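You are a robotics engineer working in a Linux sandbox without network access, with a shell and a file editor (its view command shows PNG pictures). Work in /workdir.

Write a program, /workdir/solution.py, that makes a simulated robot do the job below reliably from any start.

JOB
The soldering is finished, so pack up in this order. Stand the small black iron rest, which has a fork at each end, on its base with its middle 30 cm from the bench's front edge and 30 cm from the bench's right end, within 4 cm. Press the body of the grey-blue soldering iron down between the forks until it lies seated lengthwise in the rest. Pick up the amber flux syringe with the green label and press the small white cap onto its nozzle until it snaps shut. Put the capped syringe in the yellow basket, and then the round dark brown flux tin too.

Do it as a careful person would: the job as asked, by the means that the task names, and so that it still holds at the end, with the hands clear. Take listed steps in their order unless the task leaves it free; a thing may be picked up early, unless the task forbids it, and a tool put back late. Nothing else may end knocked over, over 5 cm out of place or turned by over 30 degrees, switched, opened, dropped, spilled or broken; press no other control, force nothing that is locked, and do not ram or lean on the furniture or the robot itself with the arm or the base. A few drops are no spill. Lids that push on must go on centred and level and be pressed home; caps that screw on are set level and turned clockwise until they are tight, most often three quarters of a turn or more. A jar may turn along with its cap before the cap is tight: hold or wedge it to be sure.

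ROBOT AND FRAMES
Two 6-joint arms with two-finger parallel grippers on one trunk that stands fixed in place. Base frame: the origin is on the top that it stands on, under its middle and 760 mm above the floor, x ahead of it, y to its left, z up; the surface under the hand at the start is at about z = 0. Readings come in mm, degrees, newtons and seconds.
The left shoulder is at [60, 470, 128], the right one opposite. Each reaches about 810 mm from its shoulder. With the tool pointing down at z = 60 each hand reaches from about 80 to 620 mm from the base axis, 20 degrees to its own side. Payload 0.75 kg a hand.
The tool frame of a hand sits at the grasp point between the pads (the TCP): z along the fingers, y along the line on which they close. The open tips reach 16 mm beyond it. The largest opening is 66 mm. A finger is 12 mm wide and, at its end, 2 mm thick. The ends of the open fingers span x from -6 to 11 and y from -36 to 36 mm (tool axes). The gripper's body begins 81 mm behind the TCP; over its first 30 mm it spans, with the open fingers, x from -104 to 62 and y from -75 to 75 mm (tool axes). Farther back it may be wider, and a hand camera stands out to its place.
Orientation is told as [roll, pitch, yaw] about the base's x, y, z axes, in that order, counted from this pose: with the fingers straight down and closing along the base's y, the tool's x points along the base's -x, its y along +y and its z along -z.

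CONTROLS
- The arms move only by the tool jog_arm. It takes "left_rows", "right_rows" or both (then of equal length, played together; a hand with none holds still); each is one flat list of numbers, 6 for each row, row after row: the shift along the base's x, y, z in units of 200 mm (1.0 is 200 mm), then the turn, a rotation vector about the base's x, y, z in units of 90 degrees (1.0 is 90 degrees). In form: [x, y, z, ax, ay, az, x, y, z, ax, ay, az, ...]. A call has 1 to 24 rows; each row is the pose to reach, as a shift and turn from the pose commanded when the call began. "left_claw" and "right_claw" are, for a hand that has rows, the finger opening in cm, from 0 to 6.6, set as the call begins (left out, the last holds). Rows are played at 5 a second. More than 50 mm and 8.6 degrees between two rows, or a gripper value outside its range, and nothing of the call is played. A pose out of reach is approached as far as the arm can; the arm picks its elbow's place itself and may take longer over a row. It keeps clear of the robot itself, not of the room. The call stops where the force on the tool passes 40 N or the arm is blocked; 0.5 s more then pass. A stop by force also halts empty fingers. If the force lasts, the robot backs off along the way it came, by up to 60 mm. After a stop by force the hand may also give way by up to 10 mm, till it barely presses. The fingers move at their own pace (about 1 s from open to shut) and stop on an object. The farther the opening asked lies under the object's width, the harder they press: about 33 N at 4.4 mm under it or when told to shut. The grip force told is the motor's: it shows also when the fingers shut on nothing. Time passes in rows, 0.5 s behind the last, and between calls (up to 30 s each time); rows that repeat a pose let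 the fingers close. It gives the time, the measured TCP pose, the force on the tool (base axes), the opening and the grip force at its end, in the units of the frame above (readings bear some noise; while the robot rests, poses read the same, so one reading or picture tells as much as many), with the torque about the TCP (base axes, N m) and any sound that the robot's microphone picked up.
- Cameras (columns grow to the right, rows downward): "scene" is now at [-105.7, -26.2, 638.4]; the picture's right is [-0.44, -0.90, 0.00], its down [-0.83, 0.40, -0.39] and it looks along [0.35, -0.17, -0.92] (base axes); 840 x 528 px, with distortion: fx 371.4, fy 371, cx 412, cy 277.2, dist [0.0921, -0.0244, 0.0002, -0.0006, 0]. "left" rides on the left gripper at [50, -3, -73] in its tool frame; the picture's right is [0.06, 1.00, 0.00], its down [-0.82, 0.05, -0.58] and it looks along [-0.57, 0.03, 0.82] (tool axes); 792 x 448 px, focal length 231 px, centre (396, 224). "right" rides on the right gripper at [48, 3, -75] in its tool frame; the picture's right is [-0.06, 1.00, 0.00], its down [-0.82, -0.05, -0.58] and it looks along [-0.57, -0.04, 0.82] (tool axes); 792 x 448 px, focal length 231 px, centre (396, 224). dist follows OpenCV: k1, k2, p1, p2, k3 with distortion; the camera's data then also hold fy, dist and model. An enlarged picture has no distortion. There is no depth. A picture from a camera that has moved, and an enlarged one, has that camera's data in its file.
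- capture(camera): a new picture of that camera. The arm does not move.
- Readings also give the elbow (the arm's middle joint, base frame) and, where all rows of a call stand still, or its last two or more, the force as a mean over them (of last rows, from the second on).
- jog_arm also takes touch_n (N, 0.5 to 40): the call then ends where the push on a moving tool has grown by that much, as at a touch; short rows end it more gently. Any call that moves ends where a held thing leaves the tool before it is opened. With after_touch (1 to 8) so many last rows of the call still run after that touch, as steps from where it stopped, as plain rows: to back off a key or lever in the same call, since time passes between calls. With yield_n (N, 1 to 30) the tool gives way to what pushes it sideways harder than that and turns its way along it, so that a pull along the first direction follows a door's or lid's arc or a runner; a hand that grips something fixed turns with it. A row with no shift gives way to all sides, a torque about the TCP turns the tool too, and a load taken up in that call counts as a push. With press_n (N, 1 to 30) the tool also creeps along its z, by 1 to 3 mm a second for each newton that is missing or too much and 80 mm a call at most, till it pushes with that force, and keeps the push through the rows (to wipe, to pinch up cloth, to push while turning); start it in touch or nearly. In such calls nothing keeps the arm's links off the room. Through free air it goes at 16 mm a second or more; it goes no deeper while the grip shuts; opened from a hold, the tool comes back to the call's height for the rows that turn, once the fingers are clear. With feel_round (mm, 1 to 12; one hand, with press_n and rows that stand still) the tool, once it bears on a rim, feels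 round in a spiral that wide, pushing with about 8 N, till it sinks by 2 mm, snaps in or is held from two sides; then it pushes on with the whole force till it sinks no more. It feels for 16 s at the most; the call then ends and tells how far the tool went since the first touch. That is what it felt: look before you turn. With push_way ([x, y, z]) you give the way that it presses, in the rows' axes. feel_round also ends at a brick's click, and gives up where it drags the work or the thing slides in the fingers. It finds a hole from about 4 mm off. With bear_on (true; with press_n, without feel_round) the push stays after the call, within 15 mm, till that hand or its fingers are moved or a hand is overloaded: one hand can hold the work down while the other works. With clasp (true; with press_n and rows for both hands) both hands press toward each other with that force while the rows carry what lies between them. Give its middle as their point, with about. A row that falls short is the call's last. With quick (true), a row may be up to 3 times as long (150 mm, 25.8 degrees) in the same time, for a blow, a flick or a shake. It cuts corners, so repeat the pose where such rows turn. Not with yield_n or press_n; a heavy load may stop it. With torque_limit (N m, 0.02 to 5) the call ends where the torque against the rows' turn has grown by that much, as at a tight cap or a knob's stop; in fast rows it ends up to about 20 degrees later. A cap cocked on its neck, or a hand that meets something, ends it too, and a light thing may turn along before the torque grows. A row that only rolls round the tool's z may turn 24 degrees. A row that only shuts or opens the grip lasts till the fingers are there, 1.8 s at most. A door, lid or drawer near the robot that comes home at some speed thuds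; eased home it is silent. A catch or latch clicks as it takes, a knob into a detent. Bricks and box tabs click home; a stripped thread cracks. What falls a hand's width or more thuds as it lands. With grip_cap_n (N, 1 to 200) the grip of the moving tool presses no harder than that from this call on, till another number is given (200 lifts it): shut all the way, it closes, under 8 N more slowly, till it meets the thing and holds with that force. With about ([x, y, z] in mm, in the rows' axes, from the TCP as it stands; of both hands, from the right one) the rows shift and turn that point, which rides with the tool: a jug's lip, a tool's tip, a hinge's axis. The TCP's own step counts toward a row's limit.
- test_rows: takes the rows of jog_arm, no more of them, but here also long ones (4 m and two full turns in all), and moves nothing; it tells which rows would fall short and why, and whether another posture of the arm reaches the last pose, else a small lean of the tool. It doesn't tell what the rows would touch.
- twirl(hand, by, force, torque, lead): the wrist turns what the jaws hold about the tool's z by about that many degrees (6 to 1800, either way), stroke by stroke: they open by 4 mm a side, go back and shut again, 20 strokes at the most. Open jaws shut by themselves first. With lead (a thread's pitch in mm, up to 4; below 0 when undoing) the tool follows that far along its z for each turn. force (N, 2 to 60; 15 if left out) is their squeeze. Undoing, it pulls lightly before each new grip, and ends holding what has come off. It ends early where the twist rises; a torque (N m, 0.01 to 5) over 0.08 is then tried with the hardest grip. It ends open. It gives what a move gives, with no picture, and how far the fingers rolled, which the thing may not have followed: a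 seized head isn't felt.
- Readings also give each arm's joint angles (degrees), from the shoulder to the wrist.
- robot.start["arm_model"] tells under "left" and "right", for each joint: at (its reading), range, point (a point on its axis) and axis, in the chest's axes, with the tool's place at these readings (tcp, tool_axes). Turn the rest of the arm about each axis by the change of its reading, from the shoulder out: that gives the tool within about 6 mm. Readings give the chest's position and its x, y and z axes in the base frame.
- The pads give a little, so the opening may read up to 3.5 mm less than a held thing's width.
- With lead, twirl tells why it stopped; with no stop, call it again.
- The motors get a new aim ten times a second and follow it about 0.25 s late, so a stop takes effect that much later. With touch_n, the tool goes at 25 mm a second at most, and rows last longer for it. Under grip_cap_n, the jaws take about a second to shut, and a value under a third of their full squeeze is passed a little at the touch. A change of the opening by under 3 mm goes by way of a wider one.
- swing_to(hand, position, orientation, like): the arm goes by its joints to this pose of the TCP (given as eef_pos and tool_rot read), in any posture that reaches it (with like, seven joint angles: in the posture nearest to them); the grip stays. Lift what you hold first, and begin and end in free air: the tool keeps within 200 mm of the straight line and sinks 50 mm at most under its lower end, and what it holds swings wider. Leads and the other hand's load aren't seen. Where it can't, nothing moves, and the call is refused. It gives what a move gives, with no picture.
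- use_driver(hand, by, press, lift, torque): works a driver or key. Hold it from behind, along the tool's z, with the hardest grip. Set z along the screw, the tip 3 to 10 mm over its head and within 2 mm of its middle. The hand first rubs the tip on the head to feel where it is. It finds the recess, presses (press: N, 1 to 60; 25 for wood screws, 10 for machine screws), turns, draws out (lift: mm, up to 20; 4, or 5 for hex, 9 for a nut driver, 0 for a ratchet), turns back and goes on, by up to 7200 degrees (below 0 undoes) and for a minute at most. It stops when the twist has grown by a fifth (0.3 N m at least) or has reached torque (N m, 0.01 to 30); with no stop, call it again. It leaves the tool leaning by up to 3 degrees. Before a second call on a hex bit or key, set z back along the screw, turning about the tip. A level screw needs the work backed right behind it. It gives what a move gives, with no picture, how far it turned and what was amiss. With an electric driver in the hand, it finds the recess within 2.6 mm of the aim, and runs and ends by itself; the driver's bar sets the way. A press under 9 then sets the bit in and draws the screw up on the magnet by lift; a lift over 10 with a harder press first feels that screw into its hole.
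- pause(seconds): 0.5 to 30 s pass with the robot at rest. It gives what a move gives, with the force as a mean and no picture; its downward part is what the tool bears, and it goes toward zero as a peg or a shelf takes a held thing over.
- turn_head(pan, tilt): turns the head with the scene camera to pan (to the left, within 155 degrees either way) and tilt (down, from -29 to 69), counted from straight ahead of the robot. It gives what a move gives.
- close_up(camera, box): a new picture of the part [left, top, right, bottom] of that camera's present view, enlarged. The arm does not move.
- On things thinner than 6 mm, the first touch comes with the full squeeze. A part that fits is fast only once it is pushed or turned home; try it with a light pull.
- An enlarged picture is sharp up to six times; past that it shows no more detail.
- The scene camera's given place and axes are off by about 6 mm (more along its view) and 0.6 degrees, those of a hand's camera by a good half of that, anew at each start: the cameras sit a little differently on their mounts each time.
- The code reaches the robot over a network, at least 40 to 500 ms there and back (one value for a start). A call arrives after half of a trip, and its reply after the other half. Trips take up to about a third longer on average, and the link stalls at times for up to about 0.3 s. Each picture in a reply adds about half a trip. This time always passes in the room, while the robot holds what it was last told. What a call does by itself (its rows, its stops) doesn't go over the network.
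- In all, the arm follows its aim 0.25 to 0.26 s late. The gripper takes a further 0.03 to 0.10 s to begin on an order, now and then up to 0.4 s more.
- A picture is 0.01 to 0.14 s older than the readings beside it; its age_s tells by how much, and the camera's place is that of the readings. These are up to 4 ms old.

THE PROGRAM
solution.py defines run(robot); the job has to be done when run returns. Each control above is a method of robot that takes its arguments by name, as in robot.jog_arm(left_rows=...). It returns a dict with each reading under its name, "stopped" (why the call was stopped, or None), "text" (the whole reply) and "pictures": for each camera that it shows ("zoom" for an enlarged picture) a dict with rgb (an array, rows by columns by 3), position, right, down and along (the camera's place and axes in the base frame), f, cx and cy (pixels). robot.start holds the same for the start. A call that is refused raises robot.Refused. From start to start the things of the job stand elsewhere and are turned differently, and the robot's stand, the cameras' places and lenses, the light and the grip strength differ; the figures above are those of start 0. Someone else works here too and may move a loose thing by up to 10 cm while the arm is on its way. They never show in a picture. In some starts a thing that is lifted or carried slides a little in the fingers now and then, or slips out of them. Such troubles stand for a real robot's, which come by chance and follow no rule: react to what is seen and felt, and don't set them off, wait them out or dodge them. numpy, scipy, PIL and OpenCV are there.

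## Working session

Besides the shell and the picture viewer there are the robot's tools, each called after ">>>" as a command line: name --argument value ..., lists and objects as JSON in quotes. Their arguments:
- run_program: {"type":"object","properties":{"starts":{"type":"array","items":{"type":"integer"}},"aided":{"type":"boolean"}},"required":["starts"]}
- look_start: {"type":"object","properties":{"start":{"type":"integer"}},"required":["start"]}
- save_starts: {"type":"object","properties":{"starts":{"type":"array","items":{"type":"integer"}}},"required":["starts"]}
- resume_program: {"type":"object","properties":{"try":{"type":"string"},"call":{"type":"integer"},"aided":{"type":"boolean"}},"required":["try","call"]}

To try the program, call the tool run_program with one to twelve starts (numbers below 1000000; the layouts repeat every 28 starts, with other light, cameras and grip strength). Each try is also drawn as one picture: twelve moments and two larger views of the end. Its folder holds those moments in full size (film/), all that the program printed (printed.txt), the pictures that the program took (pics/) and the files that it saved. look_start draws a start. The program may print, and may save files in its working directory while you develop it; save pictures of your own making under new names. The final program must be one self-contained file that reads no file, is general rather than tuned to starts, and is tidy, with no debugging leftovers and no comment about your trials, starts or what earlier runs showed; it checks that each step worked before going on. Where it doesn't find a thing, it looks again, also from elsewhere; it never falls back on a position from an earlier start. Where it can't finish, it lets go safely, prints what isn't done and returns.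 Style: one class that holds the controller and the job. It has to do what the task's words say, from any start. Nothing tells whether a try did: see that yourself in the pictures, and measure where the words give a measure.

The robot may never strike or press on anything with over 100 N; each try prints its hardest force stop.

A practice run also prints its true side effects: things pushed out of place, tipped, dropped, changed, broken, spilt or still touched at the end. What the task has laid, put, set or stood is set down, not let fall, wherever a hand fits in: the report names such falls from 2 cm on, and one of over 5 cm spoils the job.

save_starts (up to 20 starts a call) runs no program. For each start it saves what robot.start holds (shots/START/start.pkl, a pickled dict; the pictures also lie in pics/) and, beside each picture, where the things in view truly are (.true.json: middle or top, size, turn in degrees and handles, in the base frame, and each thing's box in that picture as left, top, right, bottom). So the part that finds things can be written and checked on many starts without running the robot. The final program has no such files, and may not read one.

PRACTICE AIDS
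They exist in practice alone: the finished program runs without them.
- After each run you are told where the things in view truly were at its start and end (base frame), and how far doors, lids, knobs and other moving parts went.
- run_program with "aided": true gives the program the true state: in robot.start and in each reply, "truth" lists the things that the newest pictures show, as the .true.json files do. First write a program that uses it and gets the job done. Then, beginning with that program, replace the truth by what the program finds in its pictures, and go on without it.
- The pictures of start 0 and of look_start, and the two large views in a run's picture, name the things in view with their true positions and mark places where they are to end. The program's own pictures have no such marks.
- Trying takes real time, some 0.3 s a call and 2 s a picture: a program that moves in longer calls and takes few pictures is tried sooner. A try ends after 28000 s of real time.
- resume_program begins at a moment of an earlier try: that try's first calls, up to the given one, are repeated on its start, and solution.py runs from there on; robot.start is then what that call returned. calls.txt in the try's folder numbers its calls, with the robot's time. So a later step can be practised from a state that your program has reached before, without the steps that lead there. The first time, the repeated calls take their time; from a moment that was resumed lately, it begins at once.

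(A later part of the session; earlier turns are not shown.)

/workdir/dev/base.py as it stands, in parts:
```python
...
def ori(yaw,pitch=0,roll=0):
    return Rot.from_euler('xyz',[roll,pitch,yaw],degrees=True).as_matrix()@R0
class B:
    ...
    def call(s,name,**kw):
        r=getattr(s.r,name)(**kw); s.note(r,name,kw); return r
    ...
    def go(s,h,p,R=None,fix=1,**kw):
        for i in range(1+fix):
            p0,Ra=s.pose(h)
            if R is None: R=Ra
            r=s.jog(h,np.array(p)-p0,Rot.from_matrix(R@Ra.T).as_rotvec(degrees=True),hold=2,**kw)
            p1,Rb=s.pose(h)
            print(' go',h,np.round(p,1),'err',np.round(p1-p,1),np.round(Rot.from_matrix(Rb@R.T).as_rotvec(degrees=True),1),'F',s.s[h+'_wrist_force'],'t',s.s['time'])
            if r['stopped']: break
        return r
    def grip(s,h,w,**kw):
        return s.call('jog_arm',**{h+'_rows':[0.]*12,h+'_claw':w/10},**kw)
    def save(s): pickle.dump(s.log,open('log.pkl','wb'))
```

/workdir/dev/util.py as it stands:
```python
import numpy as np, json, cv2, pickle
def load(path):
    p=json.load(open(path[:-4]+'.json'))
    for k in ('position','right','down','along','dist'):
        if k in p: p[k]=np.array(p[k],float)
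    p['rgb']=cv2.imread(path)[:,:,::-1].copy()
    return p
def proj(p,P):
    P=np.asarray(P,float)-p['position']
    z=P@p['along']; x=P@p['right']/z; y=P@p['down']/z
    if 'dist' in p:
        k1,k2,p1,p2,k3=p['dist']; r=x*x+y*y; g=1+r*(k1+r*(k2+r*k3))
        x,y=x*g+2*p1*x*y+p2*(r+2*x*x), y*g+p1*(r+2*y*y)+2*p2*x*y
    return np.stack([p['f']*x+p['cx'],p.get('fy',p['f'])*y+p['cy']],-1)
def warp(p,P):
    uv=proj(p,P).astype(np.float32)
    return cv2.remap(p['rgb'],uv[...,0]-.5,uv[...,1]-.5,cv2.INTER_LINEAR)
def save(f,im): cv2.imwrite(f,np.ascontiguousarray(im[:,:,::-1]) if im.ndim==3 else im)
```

View /workdir/pics/a.jpg

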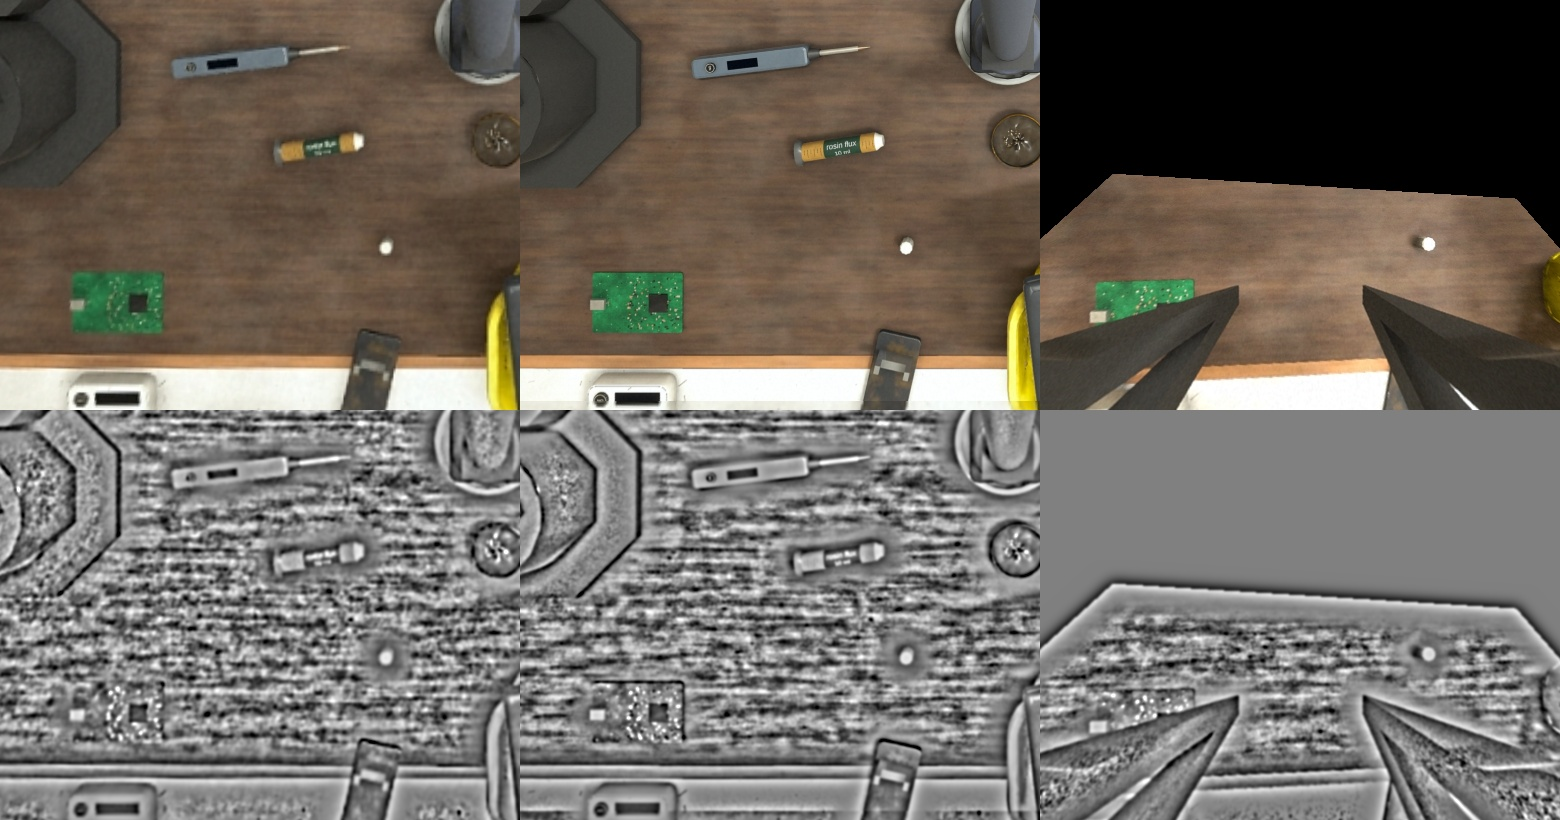

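```bash
cd /workdir && cat > dev/reg1.py <<'E'
import sys,glob,time; sys.path.insert(0,'dev')
from util import *
from scipy.spatial.transform import Rotation as Rot
from scipy.optimize import least_squares
X0,Y0=-200,-650
X,Y=np.meshgrid(np.arange(X0,480.),np.arange(Y0,450.),indexing='ij')
P=np.stack([X,Y,X*0],-1)
def inside(p,P,m=2):
    uv=proj(p,P); h,w=p['rgb'].shape[:2]
    return (uv[...,0]>m)&(uv[...,0]<w-m)&(uv[...,1]>m)&(uv[...,1]<h-m)&((P-p['position'])@p['along']>10)
G=lambda a,s:cv2.GaussianBlur(a,(0,0),s)
def feat(im):
    l=np.log(G(im.astype(np.float32),1.2)+6)
    return np.stack([l.mean(-1),l[...,0]-l[...,1],l[...,1]-l[...,2]],-1)
def wood(im,ok,hint):
    f=feat(im); m=np.median(f[hint&ok],0); d=f-m
    w=ok&(d[...,0]>-.7)&(d[...,0]<.5)&(abs(d[...,1])<.13)&(abs(d[...,2])<.15)
    return cv2.erode(w.astype(np.uint8),np.ones((5,5)))>0
def bp(im,w,a=1.2,b=6):
    g=np.log(im.astype(np.float32).mean(-1)+8); w=w.astype(np.float32)
    N=lambda x,s:G(x*w,s)/(G(w,s)+1e-4)
    d=N(g,a)-N(g,b)
    return w*d/np.sqrt(N(d*d,8)+.004**2)
def moved(p,x):
    R=Rot.from_rotvec(x[3:],degrees=True).as_matrix()
    return dict(p,position=p['position']+x[:3],right=R@p['right'],down=R@p['down'],along=R@p['along'])
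def register(p,Mb,Mw,verbose=False):
    x=np.zeros(6)
    for it,rad in enumerate((30,10,4)):
        q=moved(p,x)
        ok=inside(q,P)&(np.linalg.norm(P-q['position'],axis=-1)<max(300,q['position'][2]*1.6))
        H=warp(q,P); w=wood(H,ok,Mw&(proj(q,P)[...,1]<170)); Hb=bp(H,w)
        A=[];Bq=[];sc=[]; h=16
        cov=cv2.blur(w.astype(np.float32),(2*h+1,2*h+1))
        for i in range(h+rad,P.shape[0]-h-rad-1,14):
            for j in range(h+rad,P.shape[1]-h-rad-1,14):
                if cov[i,j]<.7: continue
                r=cv2.matchTemplate(Mb[i-h-rad:i+h+rad+1,j-h-rad:j+h+rad+1],Hb[i-h:i+h+1,j-h:j+h+1],cv2.TM_CCORR_NORMED)
                _,s,_,(b,a)=cv2.minMaxLoc(r)
                if s<.45 or not(0<a<2*rad and 0<b<2*rad): continue
                da=.5*(r[a-1,b]-r[a+1,b])/(r[a-1,b]+r[a+1,b]-2*s); db=.5*(r[a,b-1]-r[a,b+1])/(r[a,b-1]+r[a,b+1]-2*s)
                A.append(P[i,j]);Bq.append(P[i,j]+[a-rad+da,b-rad+db,0]);sc.append(s)
        if len(A)<10: return None,0,0,0
        uv=proj(q,np.array(A)); Bq=np.array(Bq); dist=np.linalg.norm(Bq-q['position'],axis=1)[:,None]/p['f']
        for fs in ((8,3,1.) if it==0 else (1,.5)):
            res=least_squares(lambda x:((proj(moved(p,x),Bq)-uv)*dist).ravel(),x,loss='cauchy',f_scale=fs); x=res.x
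        e=np.linalg.norm(res.fun.reshape(-1,2),axis=1)
        if verbose: print('   ',it,len(A),(e<1).sum(),np.median(e).round(2),np.median(sc).round(2),x.round(2))
    return x,len(A),(e<1).sum(),np.median(e)
if __name__=='__main__':
  for run in sys.argv[1:]:
    p=load(run+'/pics/006_scene.png'); M=warp(p,P); ok=inside(p,P)
    for f in sorted(glob.glob(run+'/pics/*zoom.png')):
        p=load(f); p['rgb']=G(p['rgb'],.7); k=inside(p,P); M[k]=warp(p,P)[k]
    Mw=wood(M,ok,(abs(X-100)<100)&(abs(Y+200)<120)); Mb=bp(M,Mw)
    log=[l for l in pickle.load(open(run+'/log.pkl','rb')) if 'right' in l['pics']]
    for f,l in zip(sorted(glob.glob(run+'/pics/*right.png')),log):
        p=load(f); t=time.time(); x,n,k,e=register(p,Mb,Mw)
        if x is None: print(f,'fail'); continue
        st=l['state']; tcp=np.array(st['right_eef_pos'])
        d=Rot.from_rotvec(x[3:],degrees=True).apply(tcp-p['position'])+p['position']+x[:3]-tcp
        az=np.radians(st['right_joint angles'][0]); Rz=Rot.from_rotvec([0,0,-az])
        print(f[-13:-10],tcp.round(),round(st['right_tool_rot'][2]),'dTCP',d.round(1),'rot(arm frame)',Rz.apply(x[3:]).round(1),n,k,e.round(2),round(time.time()-t,1))
E
python3 dev/reg1.py runs/006_start0 runs/006_start5 runs/006_start8
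```

```text
000 [ 286. -357.  282.] 0 dTCP [ 1.1  4.4 -3.3] rot(arm frame) [ 2.4 -0.   0.2] 296 207 0.69 0.7
012 [ 240. -221.  165.] 0 dTCP [-1.1  2.6 -2. ] rot(arm frame) [ 2.2 -0.5 -0.7] 364 298 0.45 0.6
015 [ 239. -220.   89.] 0 dTCP [-0.4  3.1 -1.9] rot(arm frame) [ 2.  -0.5 -1.2] 241 204 0.42 0.6
017 [ 240. -219.   46.] 0 dTCP [-0.   3.4 -1.9] rot(arm frame) [ 1.7 -0.6 -1.5] 155 110 0.63 0.5
019 [ 238. -224.   76.] 44 dTCP [-2.7  2.1 -2. ] rot(arm frame) [ 2.4 -0.5 -1.4] 209 190 0.4 0.5
022 [ 240. -219.   90.] 90 dTCP [-3.9  0.  -1.7] rot(arm frame) [ 2.7 -0.4 -1.2] 232 175 0.54 0.6
024 [ 241. -219.   92.] 135 dTCP [-3.  -2.7 -1.9] rot(arm frame) [ 2.9 -0.1 -1.3] 243 194 0.53 0.6
027 [ 242. -219.   92.] 91 dTCP [-3.9 -0.3 -2.1] rot(arm frame) [ 2.6 -0.4 -1.2] 228 171 0.56 0.5
029 [ 240. -220.   91.] 45 dTCP [-2.8  2.1 -1.9] rot(arm frame) [ 2.4 -0.4 -1.3] 213 190 0.39 0.5
032 [ 240. -220.   91.] 0 dTCP [-0.5  2.8 -2.1] rot(arm frame) [ 2.1 -0.5 -1.2] 242 196 0.48 0.6
034 [ 240. -220.   91.] -45 dTCP [ 1.7  2.  -2.1] rot(arm frame) [ 1.7 -0.3 -1.2] 215 195 0.3 0.5
037 [ 239. -221.  132.] 44 dTCP [-3.4  2.4 -1.4] rot(arm frame) [ 2.5 -0.5 -1. ] 260 236 0.39 0.5
039 [ 364. -118.  118.] -13 dTCP [ 0.2  0.9 -2.4] rot(arm frame) [ 1.9 -0.6 -0.7] 72 69 0.41 0.4
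041 [ 367. -116.   65.] -13 dTCP [ 0.9  1.5 -0.8] rot(arm frame) [ 2.2 -0.8 -0.8] 49 39 0.56 0.4
046 [224. -98. 120.] 90 dTCP [-4.  -2.  -0.5] rot(arm frame) [ 2.7 -0.7 -1. ] 243 186 0.54 0.6
048 [ 219. -101.   73.] 91 dTCP [-3.4 -1.7 -1.2] rot(arm frame) [ 2.7 -0.7 -1.2] 219 153 0.54 0.5
052 [ 124. -164.  121.] 99 dTCP [-4.8 -1.6 -0.9] rot(arm frame) [ 2.6 -0.6 -1.2] 263 199 0.49 0.6
054 [ 120. -166.   71.] 99 dTCP [-4.3 -1.  -1. ] rot(arm frame) [ 2.4 -0.6 -1.5] 220 168 0.47 0.6
058 [  33. -220.  117.] 97 dTCP [-5.5 -2.1 -0.8] rot(arm frame) [ 2.4 -0.9 -1.1] 231 178 0.45 0.6
060 [  32. -224.   67.] 97 dTCP [-5.3 -1.1 -0.7] rot(arm frame) [ 2.2 -0.9 -1.5] 220 166 0.52 0.6
runs/006_start5/pics/000_right.png fail
012 [ 139. -320.  162.] 0 dTCP [-11.4  14.9  -7.2] rot(arm frame) [ 1.2 -1.   3.5] 226 161 0.62 0.7
015 [ 138. -320.   94.] 0 dTCP [-10.9  14.7  -5. ] rot(arm frame) [ 1.  -0.8  3.1] 152 117 0.62 0.6
017 [ 140. -321.   53.] 0 dTCP [-10.6  15.1  -3.1] rot(arm frame) [ 0.7 -0.7  2.8] 116 72 0.73 0.5
019 [ 138. -323.   82.] 45 dTCP [-9.7 14.5 -4.2] rot(arm frame) [ 1.1 -0.5  3.2] 195 150 0.62 0.6
022 [ 140. -319.   90.] 90 dTCP [-8.6 15.3 -4. ] rot(arm frame) [ 0.9 -0.6  3.1] 221 143 0.72 0.6
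024 [ 141. -319.   91.] 135 dTCP [-7.9 16.  -4.6] rot(arm frame) [ 1.1 -0.7  3.2] 141 96 0.61 0.5
026 [ 141. -318.   92.] 90 dTCP [-9.  14.8 -4. ] rot(arm frame) [ 0.8 -0.4  3.1] 227 151 0.64 0.6
029 [ 140. -320.   90.] 45 dTCP [-10.   14.4  -4.3] rot(arm frame) [ 1.1 -0.6  3.2] 204 153 0.69 0.6
031 [ 140. -320.   90.] -1 dTCP [-10.5  14.9  -4.6] rot(arm frame) [ 1.2 -0.7  3.1] 155 110 0.66 0.6
034 [ 140. -321.   90.] -45 dTCP [-10.3  16.2  -4.5] rot(arm frame) [ 1.4 -0.6  3. ] 132 108 0.48 0.5
036 [ 138. -322.  136.] 45 dTCP [-9.7 15.6 -5.5] rot(arm frame) [ 1.2 -0.4  3.5] 245 182 0.64 0.6
039 [ 228. -237.  110.] 88 dTCP [-9.3 11.8 -4.2] rot(arm frame) [ 0.8 -0.5  3. ] 93 57 0.73 0.5
041 [ 232. -233.   65.] 88 dTCP [-9.4 11.2 -1.7] rot(arm frame) [ 0.2 -0.6  2.9] 72 38 0.94 0.5
044 [ 125. -198.  115.] 90 dTCP [-7.7 10.2 -4.3] rot(arm frame) [ 0.9 -0.5  3.2] 217 152 0.6 0.6
047 [ 119. -202.   67.] 90 dTCP [-6.9  9.8 -2.8] rot(arm frame) [ 0.8 -0.7  3.1] 179 113 0.7 0.6
050 [  23. -260.  120.] 99 dTCP [-6.2 12.1 -4.2] rot(arm frame) [ 0.9 -0.3  3.3] 265 195 0.65 0.6
052 [  20. -268.   65.] 99 dTCP [-5.8 11.7 -3.2] rot(arm frame) [ 0.8 -0.4  3. ] 237 173 0.56 0.6
000 [ 331. -464.  353.] 0 dTCP [-0.2 -4.4  6.8] rot(arm frame) [ 0.2  1.1 -1.5] 184 109 0.78 0.6
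012 [ 238. -270.  163.] 0 dTCP [ 0.9 -8.6  2.4] rot(arm frame) [ 0.5  2.  -2.2] 342 288 0.45 0.7
015 [ 241. -271.   91.] 0 dTCP [ 0.6 -9.4  1.9] rot(arm frame) [ 0.4  1.8 -2.3] 233 190 0.37 0.6
017 [ 239. -269.   45.] 0 dTCP [  0.9 -10.1   2.3] rot(arm frame) [ 0.2  1.7 -2.5] 163 123 0.53 0.6
019 [ 236. -273.   80.] 45 dTCP [  0.4 -12.3   2.8] rot(arm frame) [ 0.2  2.1 -2.6] 184 144 0.47 0.6
022 [ 240. -269.   90.] 90 dTCP [  1.6 -15.1   1.7] rot(arm frame) [ 0.3  1.4 -2.4] 206 143 0.76 0.6
024 [ 241. -270.   92.] 134 dTCP [  5.2 -15.9   1.7] rot(arm frame) [ 0.6  1.4 -2.4] 211 157 0.55 0.6
026 [ 242. -269.   92.] 91 dTCP [  1.7 -15.2   1.9] rot(arm frame) [ 0.2  1.3 -2.5] 205 138 0.76 0.6
029 [ 240. -269.   92.] 45 dTCP [  0.9 -12.2   2.8] rot(arm frame) [ 0.3  2.2 -2.6] 191 156 0.43 0.6
031 [ 240. -270.   90.] 0 dTCP [ 0.7 -9.6  2.2] rot(arm frame) [ 0.4  1.9 -2.4] 226 185 0.43 0.6
033 [ 240. -271.   89.] -45 dTCP [ 3.2 -7.6  1.6] rot(arm frame) [ 0.3  1.9 -2.6] 164 137 0.39 0.6
036 [ 238. -270.  135.] 44 dTCP [  0.8 -11.1   3. ] rot(arm frame) [ 0.3  2.2 -2.4] 252 182 0.56 0.7
038 [ 296. -155.  117.] 5 dTCP [-0.3 -9.6  1.2] rot(arm frame) [-0.   1.6 -2.2] 129 111 0.39 0.5
040 [ 298. -151.   63.] 5 dTCP [  0.6 -10.4   1.6] rot(arm frame) [ 0.1  1.6 -2.3] 111 87 0.49 0.6
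044 [ 222. -148.  116.] 90 dTCP [  1.9 -15.2   1.6] rot(arm frame) [-0.1  1.7 -2.4] 227 151 0.72 0.6
046 [ 221. -151.   71.] 90 dTCP [  2.6 -15.6   0.7] rot(arm frame) [ 0.2  1.6 -2.6] 194 135 0.56 0.6
049 [ 123. -213.  123.] 99 dTCP [  3.4 -16.7   1.2] rot(arm frame) [ 0.1  1.8 -2.5] 275 183 0.76 0.7
052 [ 120. -216.   67.] 99 dTCP [  3.8 -17.6   1.3] rot(arm frame) [ 0.   1.7 -2.7] 233 158 0.78 0.7
```

```bash
cd /workdir
cat dev/base.py > solution.py; cat >> solution.py <<'E'
def run(robot):
    b=B(robot)
    for pan,tilt in ((-80,69),(80,69),(35,42),(-40,42),(0,69)):
        b.call('turn_head',pan=pan,tilt=tilt); p=b.call('capture',camera='scene')['pictures']['scene']
    T=b.truth; o=np.array(T['flux syringe']['centre'])-[121,-166,9]
    def see(p,yaw,pitch=0,h='right',roll=0):
        b.go(h,p,ori(yaw,pitch,roll),fix=0); b.call('capture',camera=h)
    g=np.array([230,-200,0])+o
    see(g+[0,0,150],45)
    see(g+[0,0,70],90)
    for w in (40,20,4,66):
        b.grip('right',w); b.call('pause',seconds=0.5); b.call('capture',camera='right')
    see(g+[0,0,90],170); see(g+[0,0,90],90,25); see(g+[0,0,110],60,-20); see(g+[0,0,110],60,0,roll=25); see(g+[0,0,110],60,0,roll=-25)
    see([20,-230,120],100); see([20,-230,60],100);see([60,-150,160],90); see([100,0,170],90); see([100,-150,200],90); see([300,-420,150],10)
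    b.go('right',[300,-420,250],ori(0),fix=0)
    L=dict(h='left')
    b.go('left',[250,280,250],ori(-45),fix=0)
    see([20,220,200],-90,**L); see([20,220,60],-90,**L)
    for w in (20,66):
        b.grip('left',w); b.call('pause',seconds=0.5); b.call('capture',camera='left')
    see([20,220,180],-45,**L)
    k=np.array([252,178,0])+o
    see(k+[0,0,190],0,**L); see(k+[0,0,140],0,**L); b.call('close_up',camera='left',box=[220,10,570,210])
    see(k+[0,0,170],-90,**L); b.call('close_up',camera='left',box=[190,10,600,240])
    see(k+[0,0,170],-179,**L); b.call('close_up',camera='left',box=[220,10,570,210])
    see([150,30,180],-90,**L); see([100,-60,190],-90,-15,**L)
    b.save()
E
sed -i "s/^            print(' go'/            0 and print(' go'/" solution.py
```

```text
(no output)
```

>>> run_program --starts '[40,45,39]' --aided true

```text
start 40: the program ran to its end; ended at 88 s after 77 calls; force stops 0; side effects: none; picture: runs/007_start40/film.png
truly, at the start (base frame, mm): soldering iron rest middle [356.0, -120.0, 14.0], turned 156.0 degrees; repair bench top [294.0, 117.0, 0.0], turned -90.0 degrees; cordless soldering iron middle [30.0, -203.0, 9.0], turned 109.0 degrees; iron rest top [351.0, -118.0, 18.0], turned 156.0 degrees; flux syringe middle [121.0, -166.0, 9.0], turned -81.0 degrees; yellow basket middle [275.0, 120.0, 47.0], turned -90.0 degrees; burnt flux tin middle [227.0, -50.0, 5.0], turned -172.0 degrees; power bank button middle [364.0, -395.0, 19.0], slid to -0.0 (shut 0.0, open 2.0); yellow tester screwdriver middle [408.0, 471.0, 9.0], turned 40.0 degrees; green precision screwdriver middle [475.0, 421.0, 10.0], turned -6.0 degrees; yellow precision screwdriver middle [471.0, 465.0, 10.0], turned -156.0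 degrees; black SIM tray middle [461.0, 480.0, 3.0], turned 118.0 degrees; charging board middle [280.0, -370.0, 3.0], turned -90.0 degrees; thin grey flex strip middle [470.0, 400.0, 3.0], turned -16.0 degrees; blue rear housing middle [426.0, 590.0, 10.0], turned 48.0 degrees; charger power button middle [427.0, -282.0, 25.0], slid to -0.0 (shut 0.0, open 2.0)
truly, at the end (base frame, mm): soldering iron rest middle [356.0, -120.0, 14.0], turned 156.0 degrees; repair bench top [294.0, 117.0, 0.0], turned -90.0 degrees; cordless soldering iron middle [30.0, -203.0, 9.0], turned 109.0 degrees; iron rest top [351.0, -118.0, 18.0], turned 156.0 degrees; flux syringe middle [121.0, -166.0, 9.0], turned -81.0 degrees; yellow basket middle [275.0, 120.0, 47.0], turned -90.0 degrees; burnt flux tin middle [227.0, -50.0, 5.0], turned -172.0 degrees; black wallet middle [246.0, 67.0, 104.0], turned -84.0 degrees; syringe cap middle [220.0, -100.0, 6.0], turned -90.0 degrees; power bank button middle [364.0, -395.0, 19.0], slid to -0.0 (shut 0.0, open 2.0); amber tape roll middle [253.0, 68.0, 30.0], turned -88.0 degrees; charging board middle [280.0, -370.0, 3.0], turned -90.0 degrees; glue carton middle [280.0, 68.0, 49.0], turned -86.0 degrees; dark rubber block middle [276.0, 116.0, 101.0], turned -87.0 degrees; soldering iron power button middle [52.0, -267.0, 18.0], slid to -0.0 (shut 0.0, open 2.0); swab carton middle [282.0, 110.0, 49.0], turned -93.0 degrees
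truly, parts that move: power bank button slides from 0 (shut) to 2 (open) mm: -0 at the start, -0 to -0 on the way, -0 at the end; charger power button slides from 0 (shut) to 2 (open) mm: -0 at the start, -0 to -0 on the way, -0 at the end; soldering iron power button slides from 0 (shut) to 2 (open) mm: -0 at the start, -0 to -0 on the way, -0 at the end; hot plate dial turns from -50 (shut) to 50 (open) degrees: -50 at the start, -50 to -50 on the way, -50 at the end; charger lid turns from 0 (shut) to 105 (open) degrees: -0 at the start, -0 to -0 on the way, -0 at the end

start 45: the program ran to its end; ended at 130 s after 77 calls; force stops 0; side effects: none; picture: runs/007_start45/film.png
truly, at the start (base frame, mm): soldering iron rest middle [262.0, -200.0, 14.0], turned 33.0 degrees; cordless soldering iron middle [-82.0, -306.0, 9.0], turned 77.0 degrees; iron rest top [267.0, -197.0, 18.0], turned 33.0 degrees; flux syringe middle [21.0, -266.0, 9.0], turned -81.0 degrees; yellow basket middle [174.0, 20.0, 47.0], turned -90.0 degrees; burnt flux tin middle [-90.0, -126.0, 5.0], turned -91.0 degrees; charger power button middle [327.0, -382.0, 25.0], slid to -0.0 (shut 0.0, open 2.0); charger lid middle [387.0, -349.0, 33.0], turned to -0.0 degrees (shut 0.0, open 105.0); black and silver mid-frame middle [399.0, 469.0, 5.0], turned -26.0 degrees; blue rear housing middle [326.0, 490.0, 10.0], turned 48.0 degrees; short blue charging board middle [424.0, 526.0, 4.0], turned 121.0 degrees; green antenna board middle [435.0, 513.0, 3.0], turned 6.0 degrees; battery charger middle [375.0, -350.0, 14.0], turned -90.0 degrees; volume key middle [417.0, 408.0, 3.0], turned 86.0 degrees; grey SIM reader board middle [438.0, 538.0, 5.0], turned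 -39.0 degrees; red camera cover middle [487.0, 470.0, 8.0], turned 88.0 degrees
truly, at the end (base frame, mm): soldering iron rest middle [262.0, -200.0, 14.0], turned 33.0 degrees; repair bench top [194.0, 17.0, 0.0], turned -90.0 degrees; cordless soldering iron middle [-82.0, -306.0, 9.0], turned 77.0 degrees; iron rest top [267.0, -197.0, 18.0], turned 33.0 degrees; flux syringe middle [21.0, -266.0, 9.0], turned -81.0 degrees; yellow basket middle [174.0, 20.0, 47.0], turned -90.0 degrees; burnt flux tin middle [-90.0, -126.0, 5.0], turned -91.0 degrees; black wallet middle [146.0, -33.0, 104.0], turned -84.0 degrees; dark rubber block middle [176.0, 16.0, 101.0], turned -87.0 degrees; glue carton middle [180.0, -31.0, 49.0], turned -86.0 degrees; amber tape roll middle [153.0, -32.0, 30.0], turned -88.0 degrees; swab carton middle [182.0, 10.0, 49.0], turned -93.0 degrees; long tweezers middle [194.0, 96.0, 98.0], turned -92.0 degrees; blue pry tool middle [155.0, 44.0, 9.0], turned -90.0 degrees; charger power button middle [327.0, -382.0, 25.0], slid to -0.0 (shut 0.0, open 2.0); syringe cap middle [120.0, -200.0, 6.0], turned -90.0 degrees
truly, parts that move: charger power button slides from 0 (shut) to 2 (open) mm: -0 at the start, -0 to -0 on the way, -0 at the end; charger lid turns from 0 (shut) to 105 (open) degrees: -0 at the start, -0 to -0 on the way, -0 at the end; power bank button slides from 0 (shut) to 2 (open) mm: -0 at the start, -0 to -0 on the way, -0 at the end; hot plate dial turns from -50 (shut) to 50 (open) degrees: -50 at the start, -50 to -50 on the way, -50 at the end; soldering iron power button slides from 0 (shut) to 2 (open) mm: -0 at the start, -0 to -0 on the way, -0 at the end; hot plate power button slides from 0 (shut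) to 2 (open) mm: -0 at the start, -0 to -0 on the way, -0 at the end; left phone screw turns from 0 (shut) to 1080 (open) degrees: 1080 at the start, 1080 to 1080 on the way, 1080 at the end; right phone screw turns from 0 (shut) to 1080 (open) degrees: 1080 at the start, 1080 to 1080 on the way, 1080 at the end

start 39: the program ran to its end; ended at 92 s after 77 calls; force stops 0; side effects: none; picture: runs/007_start39/film.png
truly, at the start (base frame, mm): soldering iron rest middle [207.0, -134.0, 14.0], turned -77.0 degrees; cordless soldering iron middle [-69.0, -308.0, 9.0], turned -62.0 degrees; iron rest top [208.0, -140.0, 18.0], turned -77.0 degrees; flux syringe middle [21.0, -166.0, 9.0], turned -81.0 degrees; yellow basket middle [175.0, 120.0, 47.0], turned -90.0 degrees; yellow precision screwdriver middle [371.0, 465.0, 10.0], turned -156.0 degrees; green precision screwdriver middle [375.0, 421.0, 10.0], turned -6.0 degrees; silver SIM tray middle [412.0, 437.0, 3.0], turned -134.0 degrees; blue repair mat middle [399.0, 473.0, 5.0], turned -90.0 degrees; black SIM tray middle [361.0, 480.0, 3.0], turned 118.0 degrees; microphone piece middle [392.0, 430.0, 3.0], turned 68.0 degrees; volume key middle [417.0, 508.0, 3.0], turned 86.0 degrees; shield plate middle [426.0, 422.0, 3.0], turned 107.0 degrees; key flex strip middle [437.0, 423.0, 4.0], turned -17.0 degrees; power bank button middle [264.0, -395.0, 19.0], slid to -0.0 (shut 0.0, open 2.0); small steel clip middle [419.0, 407.0, 4.0], turned 133.0 degrees
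truly, at the end (base frame, mm): soldering iron rest middle [207.0, -134.0, 14.0], turned -77.0 degrees; repair bench top [194.0, 117.0, 0.0], turned -90.0 degrees; cordless soldering iron middle [-69.0, -308.0, 9.0], turned -62.0 degrees; iron rest top [208.0, -140.0, 18.0], turned -77.0 degrees; flux syringe middle [21.0, -166.0, 9.0], turned -81.0 degrees; yellow basket middle [175.0, 120.0, 47.0], turned -90.0 degrees; burnt flux tin middle [-102.0, 57.0, 5.0], turned 118.0 degrees; black wallet middle [146.0, 67.0, 104.0], turned -84.0 degrees; syringe cap middle [120.0, -100.0, 6.0], turned -90.0 degrees; amber tape roll middle [153.0, 68.0, 30.0], turned -88.0 degrees; dark rubber block middle [176.0, 116.0, 101.0], turned -87.0 degrees; power bank button middle [264.0, -395.0, 19.0], slid to -0.0 (shut 0.0, open 2.0); swab carton middle [182.0, 110.0, 49.0], turned -93.0 degrees; wireless power bank middle [345.0, -370.0, 9.0], turned -90.0 degrees; charger power button middle [327.0, -282.0, 25.0], slid to -0.0 (shut 0.0, open 2.0); battery charger plug middle [540.0, -330.0, 110.0], turned -90.0 degrees
truly, parts that move: power bank button slides from 0 (shut) to 2 (open) mm: -0 at the start, -0 to -0 on the way, -0 at the end; charger power button slides from 0 (shut) to 2 (open) mm: -0 at the start, -0 to -0 on the way, -0 at the end; hot plate dial turns from -50 (shut) to 50 (open) degrees: -50 at the start, -50 to -50 on the way, -50 at the end; soldering iron power button slides from 0 (shut) to 2 (open) mm: -0 at the start, -0 to -0 on the way, -0 at the end; charger lid turns from 0 (shut) to 105 (open) degrees: -0 at the start, -0 to -0 on the way, -0 at the end; hot plate power button slides from 0 (shut) to 2 (open) mm: -0 at the start, -0 to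 -0 on the way, -0 at the end
```

```bash
cd /workdir && cat > dev/cal.py <<'E'
import sys,glob,time; sys.path.insert(0,'dev')
from reg1 import *
def mount(p,x):
    R=np.stack([p['right'],p['down'],p['along']],1)
    Q=R@Rot.from_rotvec(x[3:],degrees=True).as_matrix()
    return dict(p,position=p['position']+R@x[:3],right=Q[:,0],down=Q[:,1],along=Q[:,2])
def rays(p,Pw):
    R=np.stack([p['right'],p['down'],p['along']],1); return (Pw-p['position'])@R
def hit(p,r,z=0):
    R=np.stack([p['right'],p['down'],p['along']],1); d=r@R.T
    return p['position']+d*((z-p['position'][2])/d[:,2:])
def match(Hb,w,Mb,Mw,rad,h=16,step=14,thr=.45):
    A=[];Bq=[]
    cov=cv2.blur((w&Mw).astype(np.float32),(2*h+1,2*h+1))
    for i in range(h+rad,P.shape[0]-h-rad-1,step):
        for j in range(h+rad,P.shape[1]-h-rad-1,step):
            if cov[i,j]<.8: continue
            r=cv2.matchTemplate(Mb[i-h-rad:i+h+rad+1,j-h-rad:j+h+rad+1],Hb[i-h:i+h+1,j-h:j+h+1],cv2.TM_CCORR_NORMED)
            _,s,_,(b,a)=cv2.minMaxLoc(r)
            if s<thr or not(0<a<2*rad and 0<b<2*rad): continue
            da=.5*(r[a-1,b]-r[a+1,b])/(r[a-1,b]+r[a+1,b]-2*s); db=.5*(r[a,b-1]-r[a,b+1])/(r[a,b-1]+r[a,b+1]-2*s)
            A.append(P[i,j]);Bq.append(P[i,j]+[a-rad+da,b-rad+db,0])
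    return np.array(A),np.array(Bq)
HINT=(abs(X-60)<100)&(abs(Y+200)<120)|(abs(X-20)<70)&(abs(Y-200)<120)
def grain(p):
    M=warp(p,P); w=wood(M,inside(p,P),HINT); return bp(M,w),w
def calibrate(views,verbose=True):
    x=np.zeros(6)
    for rad in (28,4):
        vs=[mount(p,x) for p in views]; gs=[grain(p) for p in vs]; pairs=[]
        for k in range(len(vs)-1):
            A,Bq=match(*gs[k],*gs[-1],rad,h=20,step=20)
            if len(A): pairs.append((k,rays(vs[k],A),rays(vs[-1],Bq)))
        def res(x):
            ref=mount(views[-1],x)
            return np.concatenate([(hit(mount(views[k],x),a)-hit(ref,b))[:,:2].ravel() for k,a,b in pairs]+[x/np.array([8,8,12,1,1,1])*.3])
        for fs in ((10,3,1) if rad>10 else (.4,)):
            r=least_squares(res,x,loss='cauchy',f_scale=fs); x=r.x
        ref=mount(views[-1],x)
        if verbose: print(x.round(2),[(len(a),np.median(np.linalg.norm(hit(mount(views[k],x),a)-hit(ref,b),axis=1)).round(2).item(),np.median(hit(mount(views[k],x),a)-hit(ref,b),axis=0)[:2].round(2).tolist()) for k,a,b in pairs])
    if verbose: print('sd',(np.sqrt(np.diag(np.linalg.inv(r.jac.T@r.jac)))*.25).round(2))
    vs=[mount(p,x) for p in views]; gs=[grain(p) for p in vs]
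    n=sum(g[1].astype(np.float32) for g in gs)
    return x,sum(g[0] for g in gs)/np.maximum(n,1),n>0
if __name__=='__main__':
  for run in sys.argv[1:]:
    views=[load(f) for f in sorted(glob.glob(run+'/pics/*scene.png'))]
    t=time.time(); x,Mb,Mw=calibrate(views); print(time.time()-t)
    out=dict(x=x,obs=[])
    for h in('right','left'):
      log=[l for l in pickle.load(open(run+'/log.pkl','rb')) if h in l['pics']]
      for f,l in zip(sorted(glob.glob(run+f'/pics/*{h}.png')),log):
        p=load(f); y,n,k,e=register(p,Mb,Mw)
        if y is None: print(f,'fail'); continue
        out['obs'].append(dict(h=h,f=f,y=y,n=n,k=k,e=e,st=l['state']))
    print([(o['n'],int(o['k']),round(float(o['e']),2)) for o in out['obs']])
    pickle.dump(out,open(run+'/cal.pkl','wb'))
E
python3 dev/cal.py runs/007_start40 runs/007_start45 runs/007_start39
```

```text
[-3.41  1.71  3.15  0.41 -0.01  0.56] [(601, 0.54, [0.05, -0.09]), (371, 0.57, [0.04, -0.16]), (312, 0.58, [0.07, 0.04]), (225, 0.53, [0.05, 0.1]), (259, 0.6, [-0.07, 0.05])]
[-3.34  1.67  3.18  0.42 -0.01  0.56] [(574, 0.5, [0.05, 0.01]), (371, 0.52, [0.02, -0.09]), (336, 0.52, [0.03, 0.05]), (233, 0.5, [0.02, 0.11]), (275, 0.62, [-0.03, 0.03])]
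sd [0.05 0.07 0.03 0.01 0.   0.  ]
3.5973355770111084
runs/007_start40/pics/000_left.png fail
[(149, 72, 1.01), (239, 179, 0.59), (194, 143, 0.58), (147, 93, 0.7), (99, 62, 0.77), (91, 45, 1.01), (197, 155, 0.56), (244, 160, 0.67), (297, 220, 0.6), (168, 134, 0.44), (199, 146, 0.69), (139, 111, 0.63), (235, 174, 0.64), (205, 154, 0.51), (331, 235, 0.58), (318, 283, 0.39), (414, 318, 0.51), (127, 64, 0.95), (393, 344, 0.31), (243, 202, 0.46), (180, 136, 0.55), (237, 186, 0.52), (430, 388, 0.31), (132, 109, 0.55), (89, 70, 0.62), (156, 145, 0.34), (204, 179, 0.28), (325, 302, 0.27), (327, 265, 0.32)]
[-0.24  6.35 12.28  0.71  0.3   0.13] [(550, 0.46, [-0.03, 0.18]), (291, 0.51, [-0.01, 0.12]), (259, 0.54, [-0.07, 0.08]), (84, 0.45, [0.05, -0.16]), (150, 0.68, [0.04, -0.01])]
[-0.2   6.19 12.26  0.7   0.3   0.14] [(575, 0.48, [-0.03, 0.18]), (301, 0.51, [0.01, 0.12]), (273, 0.52, [-0.05, 0.09]), (88, 0.48, [0.05, -0.08]), (150, 0.67, [0.04, 0.1])]
sd [0.07 0.1  0.06 0.01 0.01 0.  ]
2.8346822261810303
runs/007_start45/pics/052_right.png fail
runs/007_start45/pics/000_left.png fail
[(40, 25, 0.78), (258, 200, 0.49), (223, 168, 0.52), (173, 116, 0.62), (133, 75, 0.82), (118, 71, 0.81), (224, 176, 0.53), (215, 129, 0.81), (276, 213, 0.56), (187, 148, 0.5), (218, 155, 0.66), (140, 113, 0.4), (297, 216, 0.54), (236, 176, 0.52), (294, 210, 0.58), (309, 211, 0.61), (26, 11, 1.36), (390, 342, 0.38), (229, 191, 0.52), (154, 113, 0.53), (229, 189, 0.48), (418, 366, 0.4), (158, 138, 0.45), (81, 74, 0.44), (109, 87, 0.47), (160, 139, 0.49), (115, 74, 0.73), (261, 219, 0.32)]
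[ 0.08  3.18 -7.94  0.28 -0.36  0.18] [(425, 0.37, [0.03, 0.13]), (273, 0.38, [-0.0, -0.11]), (239, 0.39, [0.03, 0.06]), (32, 0.39, [0.02, 0.0]), (97, 0.43, [-0.0, 0.02])]
[ 0.07  3.27 -7.86  0.29 -0.36  0.18] [(440, 0.37, [0.03, 0.15]), (289, 0.43, [-0.01, -0.12]), (252, 0.34, [0.03, 0.04]), (40, 0.52, [0.04, -0.13]), (100, 0.42, [0.01, 0.02])]
sd [0.07 0.1  0.06 0.01 0.01 0.01]
3.0004162788391113
runs/007_start39/pics/000_right.png fail
runs/007_start39/pics/055_right.png fail
runs/007_start39/pics/000_left.png fail
[(210, 164, 0.5), (207, 155, 0.59), (184, 126, 0.54), (153, 107, 0.58), (149, 105, 0.53), (207, 157, 0.57), (237, 184, 0.48), (310, 253, 0.49), (148, 118, 0.47), (208, 162, 0.5), (117, 95, 0.4), (293, 202, 0.51), (225, 155, 0.55), (315, 248, 0.49), (155, 129, 0.38), (28, 6, 2.37), (349, 312, 0.44), (212, 178, 0.5), (126, 99, 0.45), (208, 183, 0.46), (342, 293, 0.41), (74, 64, 0.41), (37, 35, 0.4), (123, 110, 0.39), (177, 154, 0.36), (18, 8, 1.2), (341, 281, 0.42)]
```

```bash
cd /workdir && cat runs/007_start45/pics/000_right.json; echo; cat > /tmp/r.py <<'E'
import sys; sys.path.insert(0,'dev')
from cal import *
for run in sys.argv[1:]:
  views=[load(f) for f in sorted(glob.glob(run+'/pics/*scene.png'))]
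  x,Mb,Mw=calibrate(views,False)
  C=pickle.load(open(run+'/cal.pkl','rb'))
  ims=[]
  for h in ('right','left'):
    D=[]
    for o in [o for o in C['obs'] if o['h']==h and o['k']>110]:
        p=load(o['f']); q=moved(p,o['y'])
        ok=inside(q,P)&(np.linalg.norm(P-q['position'],axis=-1)<max(300,q['position'][2]*1.6))
        H=warp(q,P); w=wood(H,ok,Mw&(proj(q,P)[...,1]<170)); Hb=bp(H,w)
        A,Bq=match(Hb,w,Mb,Mw,5,thr=.55); D.append((q,proj(q,A),Bq))
    def one(z,q,uv,Bq,y):
        q=dict(moved(q,y),f=q['f']+z[0],cx=q['cx']+z[1],cy=q['cy']+z[2],dist=[z[3]/100,z[4]/100,0,0,0],fy=q['f']+z[0]+z[5])
        return (proj(q,Bq)-uv)
    def res(z): return np.concatenate([one(z,*d,z[6+6*i:12+6*i]).ravel() for i,d in enumerate(D)])
    z=np.zeros(6+6*len(D)); e0=np.median(abs(res(z)))
    r=least_squares(res,z,loss='soft_l1',f_scale=.5); print(run,h,r.x[:6].round(2),e0.round(2),np.median(abs(r.fun)).round(2))
    im=D[1][0]['rgb'].copy()
    for q,uv,Bq in D[:4]:
        for a,b in zip(uv,proj(q,Bq)): cv2.line(im,tuple(a.astype(int).tolist()),tuple((a+8*(b-a)).astype(int).tolist()),(0,255,0))
    ims.append(im)
  save('pics/a.jpg',np.hstack(ims))
E
python3 /tmp/r.py runs/007_start40 runs/007_start45 runs/007_start39
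```

```text
{"position": [245.2, -366.7, 356.6], "right": [0.058, 0.9983, -0.0012], "down": [0.8222, -0.0471, 0.5674], "along": [0.5664, -0.0339, -0.8235], "f": 231.2, "cx": 396.0, "cy": 224.0, "age_s": 0.026}
runs/007_start40 right [ 0.04  0.01 -0.3   0.18 -0.06  0.09] 0.27 0.27
runs/007_start40 left [ 2.45 -0.4   4.39 -0.32  0.05 -1.65] 0.14 0.16
runs/007_start45 right [ 0.73 -0.19  1.58 -0.06 -0.01 -0.38] 0.27 0.27
runs/007_start45 left [-3.67  0.12 -5.39 -0.08  0.01  1.94] 0.18 0.19
runs/007_start39 right [ 0.49 -0.31  0.97 -0.18  0.03 -0.14] 0.24 0.25
runs/007_start39 left [ 3.63  0.54  4.29 -0.01  0.02 -1.04] 0.19 0.19
```

```bash
cd /workdir
cat > dev/armfit.py <<'E'
import sys; sys.path.insert(0,'dev')
from reg1 import *
R0=np.diag([-1.,1,-1])
def rot(a,d): return Rot.from_euler(a,d,degrees=True).as_matrix()
def fk(h,q):
    s=1 if h=='right' else -1
    q=np.array(q); p=np.array([60,-470.*s,128.2])
    R=rot('z',s*q[0])@rot('y',q[1]); p=p+R@[60,0,300]
    R=R@rot('y',q[2]); p=p+R@[0,0,300]
    R=R@rot('z',s*q[3])@rot('y',q[4])@rot('z',s*q[5]); p=p+R@[0,0,199.8]
    T=np.eye(4);T[:3,:3]=R;T[:3,3]=p
    return T
def vec(T): return np.r_[T[:3,3],Rot.from_matrix(T[:3,:3]).as_rotvec(degrees=True)]
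def mat(v):
    T=np.eye(4);T[:3,:3]=Rot.from_rotvec(v[3:],degrees=True).as_matrix();T[:3,3]=v[:3];return T
def cam(p):
    T=np.eye(4);T[:3]=np.stack([p['right'],p['down'],p['along'],p['position']],1);T[:3,:3]=Rot.from_matrix(T[:3,:3]).as_matrix();return T
def read(st,h):
    T=np.eye(4);T[:3,:3]=rot('xyz',st[h+'_tool_rot'])@R0;T[:3,3]=st[h+'_eef_pos'];return T
def diff(A,B): return np.r_[A[:3,3]-B[:3,3],Rot.from_matrix(A[:3,:3]@B[:3,:3].T).as_rotvec(degrees=True)]
inv=np.linalg.inv
np.set_printoptions(suppress=True,linewidth=200)
if __name__=='__main__':
 for run in sys.argv[2:]:
  C=pickle.load(open(run+'/cal.pkl','rb'))
  for h in('right','left'):
    O=[o for o in C['obs'] if o['h']==h and o['k']>60]
    D=[]
    for o in O:
        p=load(o['f']); q=np.delete(o['st'][h+'_joint angles'],2); T=read(o['st'],h)
        D.append((q,T,inv(fk(h,q))@cam(p),cam(moved(p,o['y']))))
    e=np.array([vec(inv(fk(h,d[0]))@d[1]) for d in D]); print(run,h,'fk vs reading',e.mean(0).round(2),e.std(0).round(2))
    def res(z):
        return np.array([diff(d[3]@inv(mat(z[6:12])@d[2]),fk(h,d[0]+z[:6])) for d in D])
    r=least_squares(lambda z:np.r_[(res(z)*[1,1,1,3,3,3]).ravel(),z[:6]/5,z[6:9]/10,z[9:12]],np.zeros(12),loss='soft_l1')
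    print('  ',r.x.round(2),'rms',res(r.x).std(0).round(2))
    if sys.argv[1]=='v':
      for d,e in zip(D,res(r.x)): print('   ',d[0].round(),e.round(1))
E
python3 dev/armfit.py v runs/007_start40;python3 dev/armfit.py q runs/007_start45 runs/007_start39
```

```text
runs/007_start40 right fk vs reading [ 0.34  0.14  0.08  0.01 -0.06  0.05] [0.2  0.27 0.28 0.05 0.05 0.05]
   [ 0.28  0.5  -0.65 -2.15  1.7   2.41 -6.48  1.8   5.08 -0.2   0.02  0.09] rms [1.83 1.82 0.64 0.22 0.45 0.07]
    [ 17. -14.  90.   0. 105.  17.] [-6.6  5.6  2.1 -0.5 -1.7  0.1]
    [ 57.  -6. 112.   0.  74.  13.] [ 1.7  1.8 -0.2 -0.2  0.4 -0. ]
    [ 58.   1. 121.   0.  58. -32.] [0.1 0.  0.1 0.  0.1 0. ]
    [ 58.   1. 121.  -0.  58. -32.] [-0.   0.3  0.  -0.   0.1 -0.1]
    [ 58.   1. 121.  -0.  58. -32.] [-0.1  0.1  0.2 -0.1 -0.1 -0. ]
    [ 58.   1. 121.   0.  58. -32.] [-0.2  0.1 -0.   0.1  0.  -0. ]
    [  58.    0.  119.    0.   62. -112.] [ 0.2 -0.6  0.1  0.1  0.  -0. ]
    [ 66.  13. 103. -12.  88. -23.] [ 0.4  0.5 -0.1 -0.  -0.1  0.1]
    [ 57. -13. 131.   1.  44.  -3.] [ 0.4  0.3 -0.7  0.1  0.3 -0. ]
    [ 43.  -0. 117.  26.  72. -26.] [ 0.4  1.5  0.3 -0.5  0.1 -0.1]
    [ 72.   0. 116. -26.  71.  22.] [-0.  -0.3 -0.6  0.2 -0.1  0.2]
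    [100. -16. 130.  -0.  69.  -0.] [ 1.5 -1.9 -0.6  0.   0.1  0.1]
    [100. -13. 137.  -0.  55.   0.] [ 1.8 -2.3 -0.3  0.   0.2  0.1]
    [ 90.  -6. 111.  -0.  75.  -0.] [ 0.9 -1.  -0.2 -0.   0.2  0. ]
    [85. 23. 69.  0. 88. -4.] [-0.5  0.4  0.8 -0.   0.   0. ]
    [ 83.  -5. 102.   0.  84.  -7.] [ 0.6 -0.4 -0.3 -0.   0.1  0. ]
    [ 11. -22. 125.   0.  75.   1.] [ 2.   3.4  0.6 -0.5 -0.   0. ]
runs/007_start40 left fk vs reading [ 0.25  0.19  0.2   0.   -0.04 -0.07] [0.33 0.21 0.22 0.05 0.06 0.04]
   [  0.34   0.14  -0.42  -0.88   0.52  -2.68   6.34   3.79 -10.43   0.05  -0.14   0.09] rms [0.21 0.36 0.26 0.05 0.07 0.05]
    [100. -21. 116.  -0.  84.   9.] [ 0.2 -0.4  0.  -0.   0.   0.1]
    [100. -10. 135.  -0.  54.   9.] [-0.1  0.2  0.2  0.   0.1 -0. ]
    [100. -10. 135.  -0.  54.   9.] [-0.   0.  -0.1  0.   0.1 -0.1]
    [100. -10. 135.  -0.  54.   9.] [-0.1 -0.3 -0.   0.1  0.1 -0. ]
    [ 99. -18. 119.  -0.  80.  54.] [-0.1 -0.4 -0.   0.  -0.1  0. ]
    [ 57.  -3. 100.  -0.  82.  57.] [-0.3  0.2 -0.3  0.   0.   0. ]
    [ 56.   0. 106.   0.  74.  57.] [-0.5  0.5  0.2 -0.1  0.  -0. ]
    [ 56.   0. 103.   0.  78. -33.] [-0.1  0.4  0.7  0.1 -0.1  0. ]
    [  56.    0.  101.    1.   81. -123.] [ 0.1  0.2 -0.1 -0.   0.1  0. ]
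    [ 79.  19.  73.  -1.  89. -12.] [ 0.2 -0.  -0.2 -0.1  0.   0. ]
    [85. 25. 64.  1. 77. -5.] [-0.1 -0.7 -0.  -0.  -0.   0.1]
runs/007_start45 right fk vs reading [ 0.31  0.02  0.26  0.02 -0.04  0.05] [0.26 0.17 0.25 0.03 0.06 0.08]
   [-0.14  0.44 -0.7  -2.53  2.01 -1.99 -0.97 -0.24 -0.36 -0.32  0.05 -0.07] rms [0.65 0.94 0.47 0.13 0.18 0.09]
runs/007_start45 left fk vs reading [ 0.26  0.19  0.2  -0.01 -0.04 -0.03] [0.32 0.28 0.28 0.04 0.07 0.04]
   [-0.11  0.13 -0.16 -0.32  0.48  2.78 -0.18  1.9  -3.9   0.47 -0.26 -0.1 ] rms [0.42 0.57 0.29 0.09 0.07 0.03]
runs/007_start39 right fk vs reading [ 0.25  0.07  0.17 -0.01 -0.05  0.04] [0.24 0.28 0.2  0.04 0.05 0.05]
   [ 1.96  0.77 -0.94 -5.8   0.61  2.52  3.15 -2.51 -1.38 -0.16  0.23  0.09] rms [0.56 0.33 0.6  0.09 0.07 0.04]
runs/007_start39 left fk vs reading [ 0.21  0.    0.14 -0.01 -0.02 -0.05] [0.21 0.19 0.26 0.03 0.05 0.05]
   [ 1.14  0.11 -0.22  0.59 -1.81  3.44 -5.81 -0.73  8.26 -0.19  0.32 -0.11] rms [2.31 1.04 0.98 0.14 0.14 0.11]
```

```bash
cd /workdir
cat > /tmp/f.py <<'E'
import sys; sys.path.insert(0,'dev')
from armfit import *
C=pickle.load(open('runs/007_start45/cal.pkl','rb'))
O=[o for o in C['obs'] if o['h']=='right'][2:5]
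ims=[]
for o in (O[0],O[2]):
    print(o['f'],o['st']['right_width'])
    im=load(o['f'])['rgb'][160:448,130:650]
    im=cv2.resize((255*(im/255.)**.6).astype(np.uint8),None,fx=3,fy=3,interpolation=cv2.INTER_CUBIC); ims.append(im)
save('pics/a.jpg',np.vstack([ims[0],ims[1][:500]]))
E
python3 /tmp/f.py
```

```text
runs/007_start45/pics/015_right.png 66.0
runs/007_start45/pics/022_right.png 20.1
```

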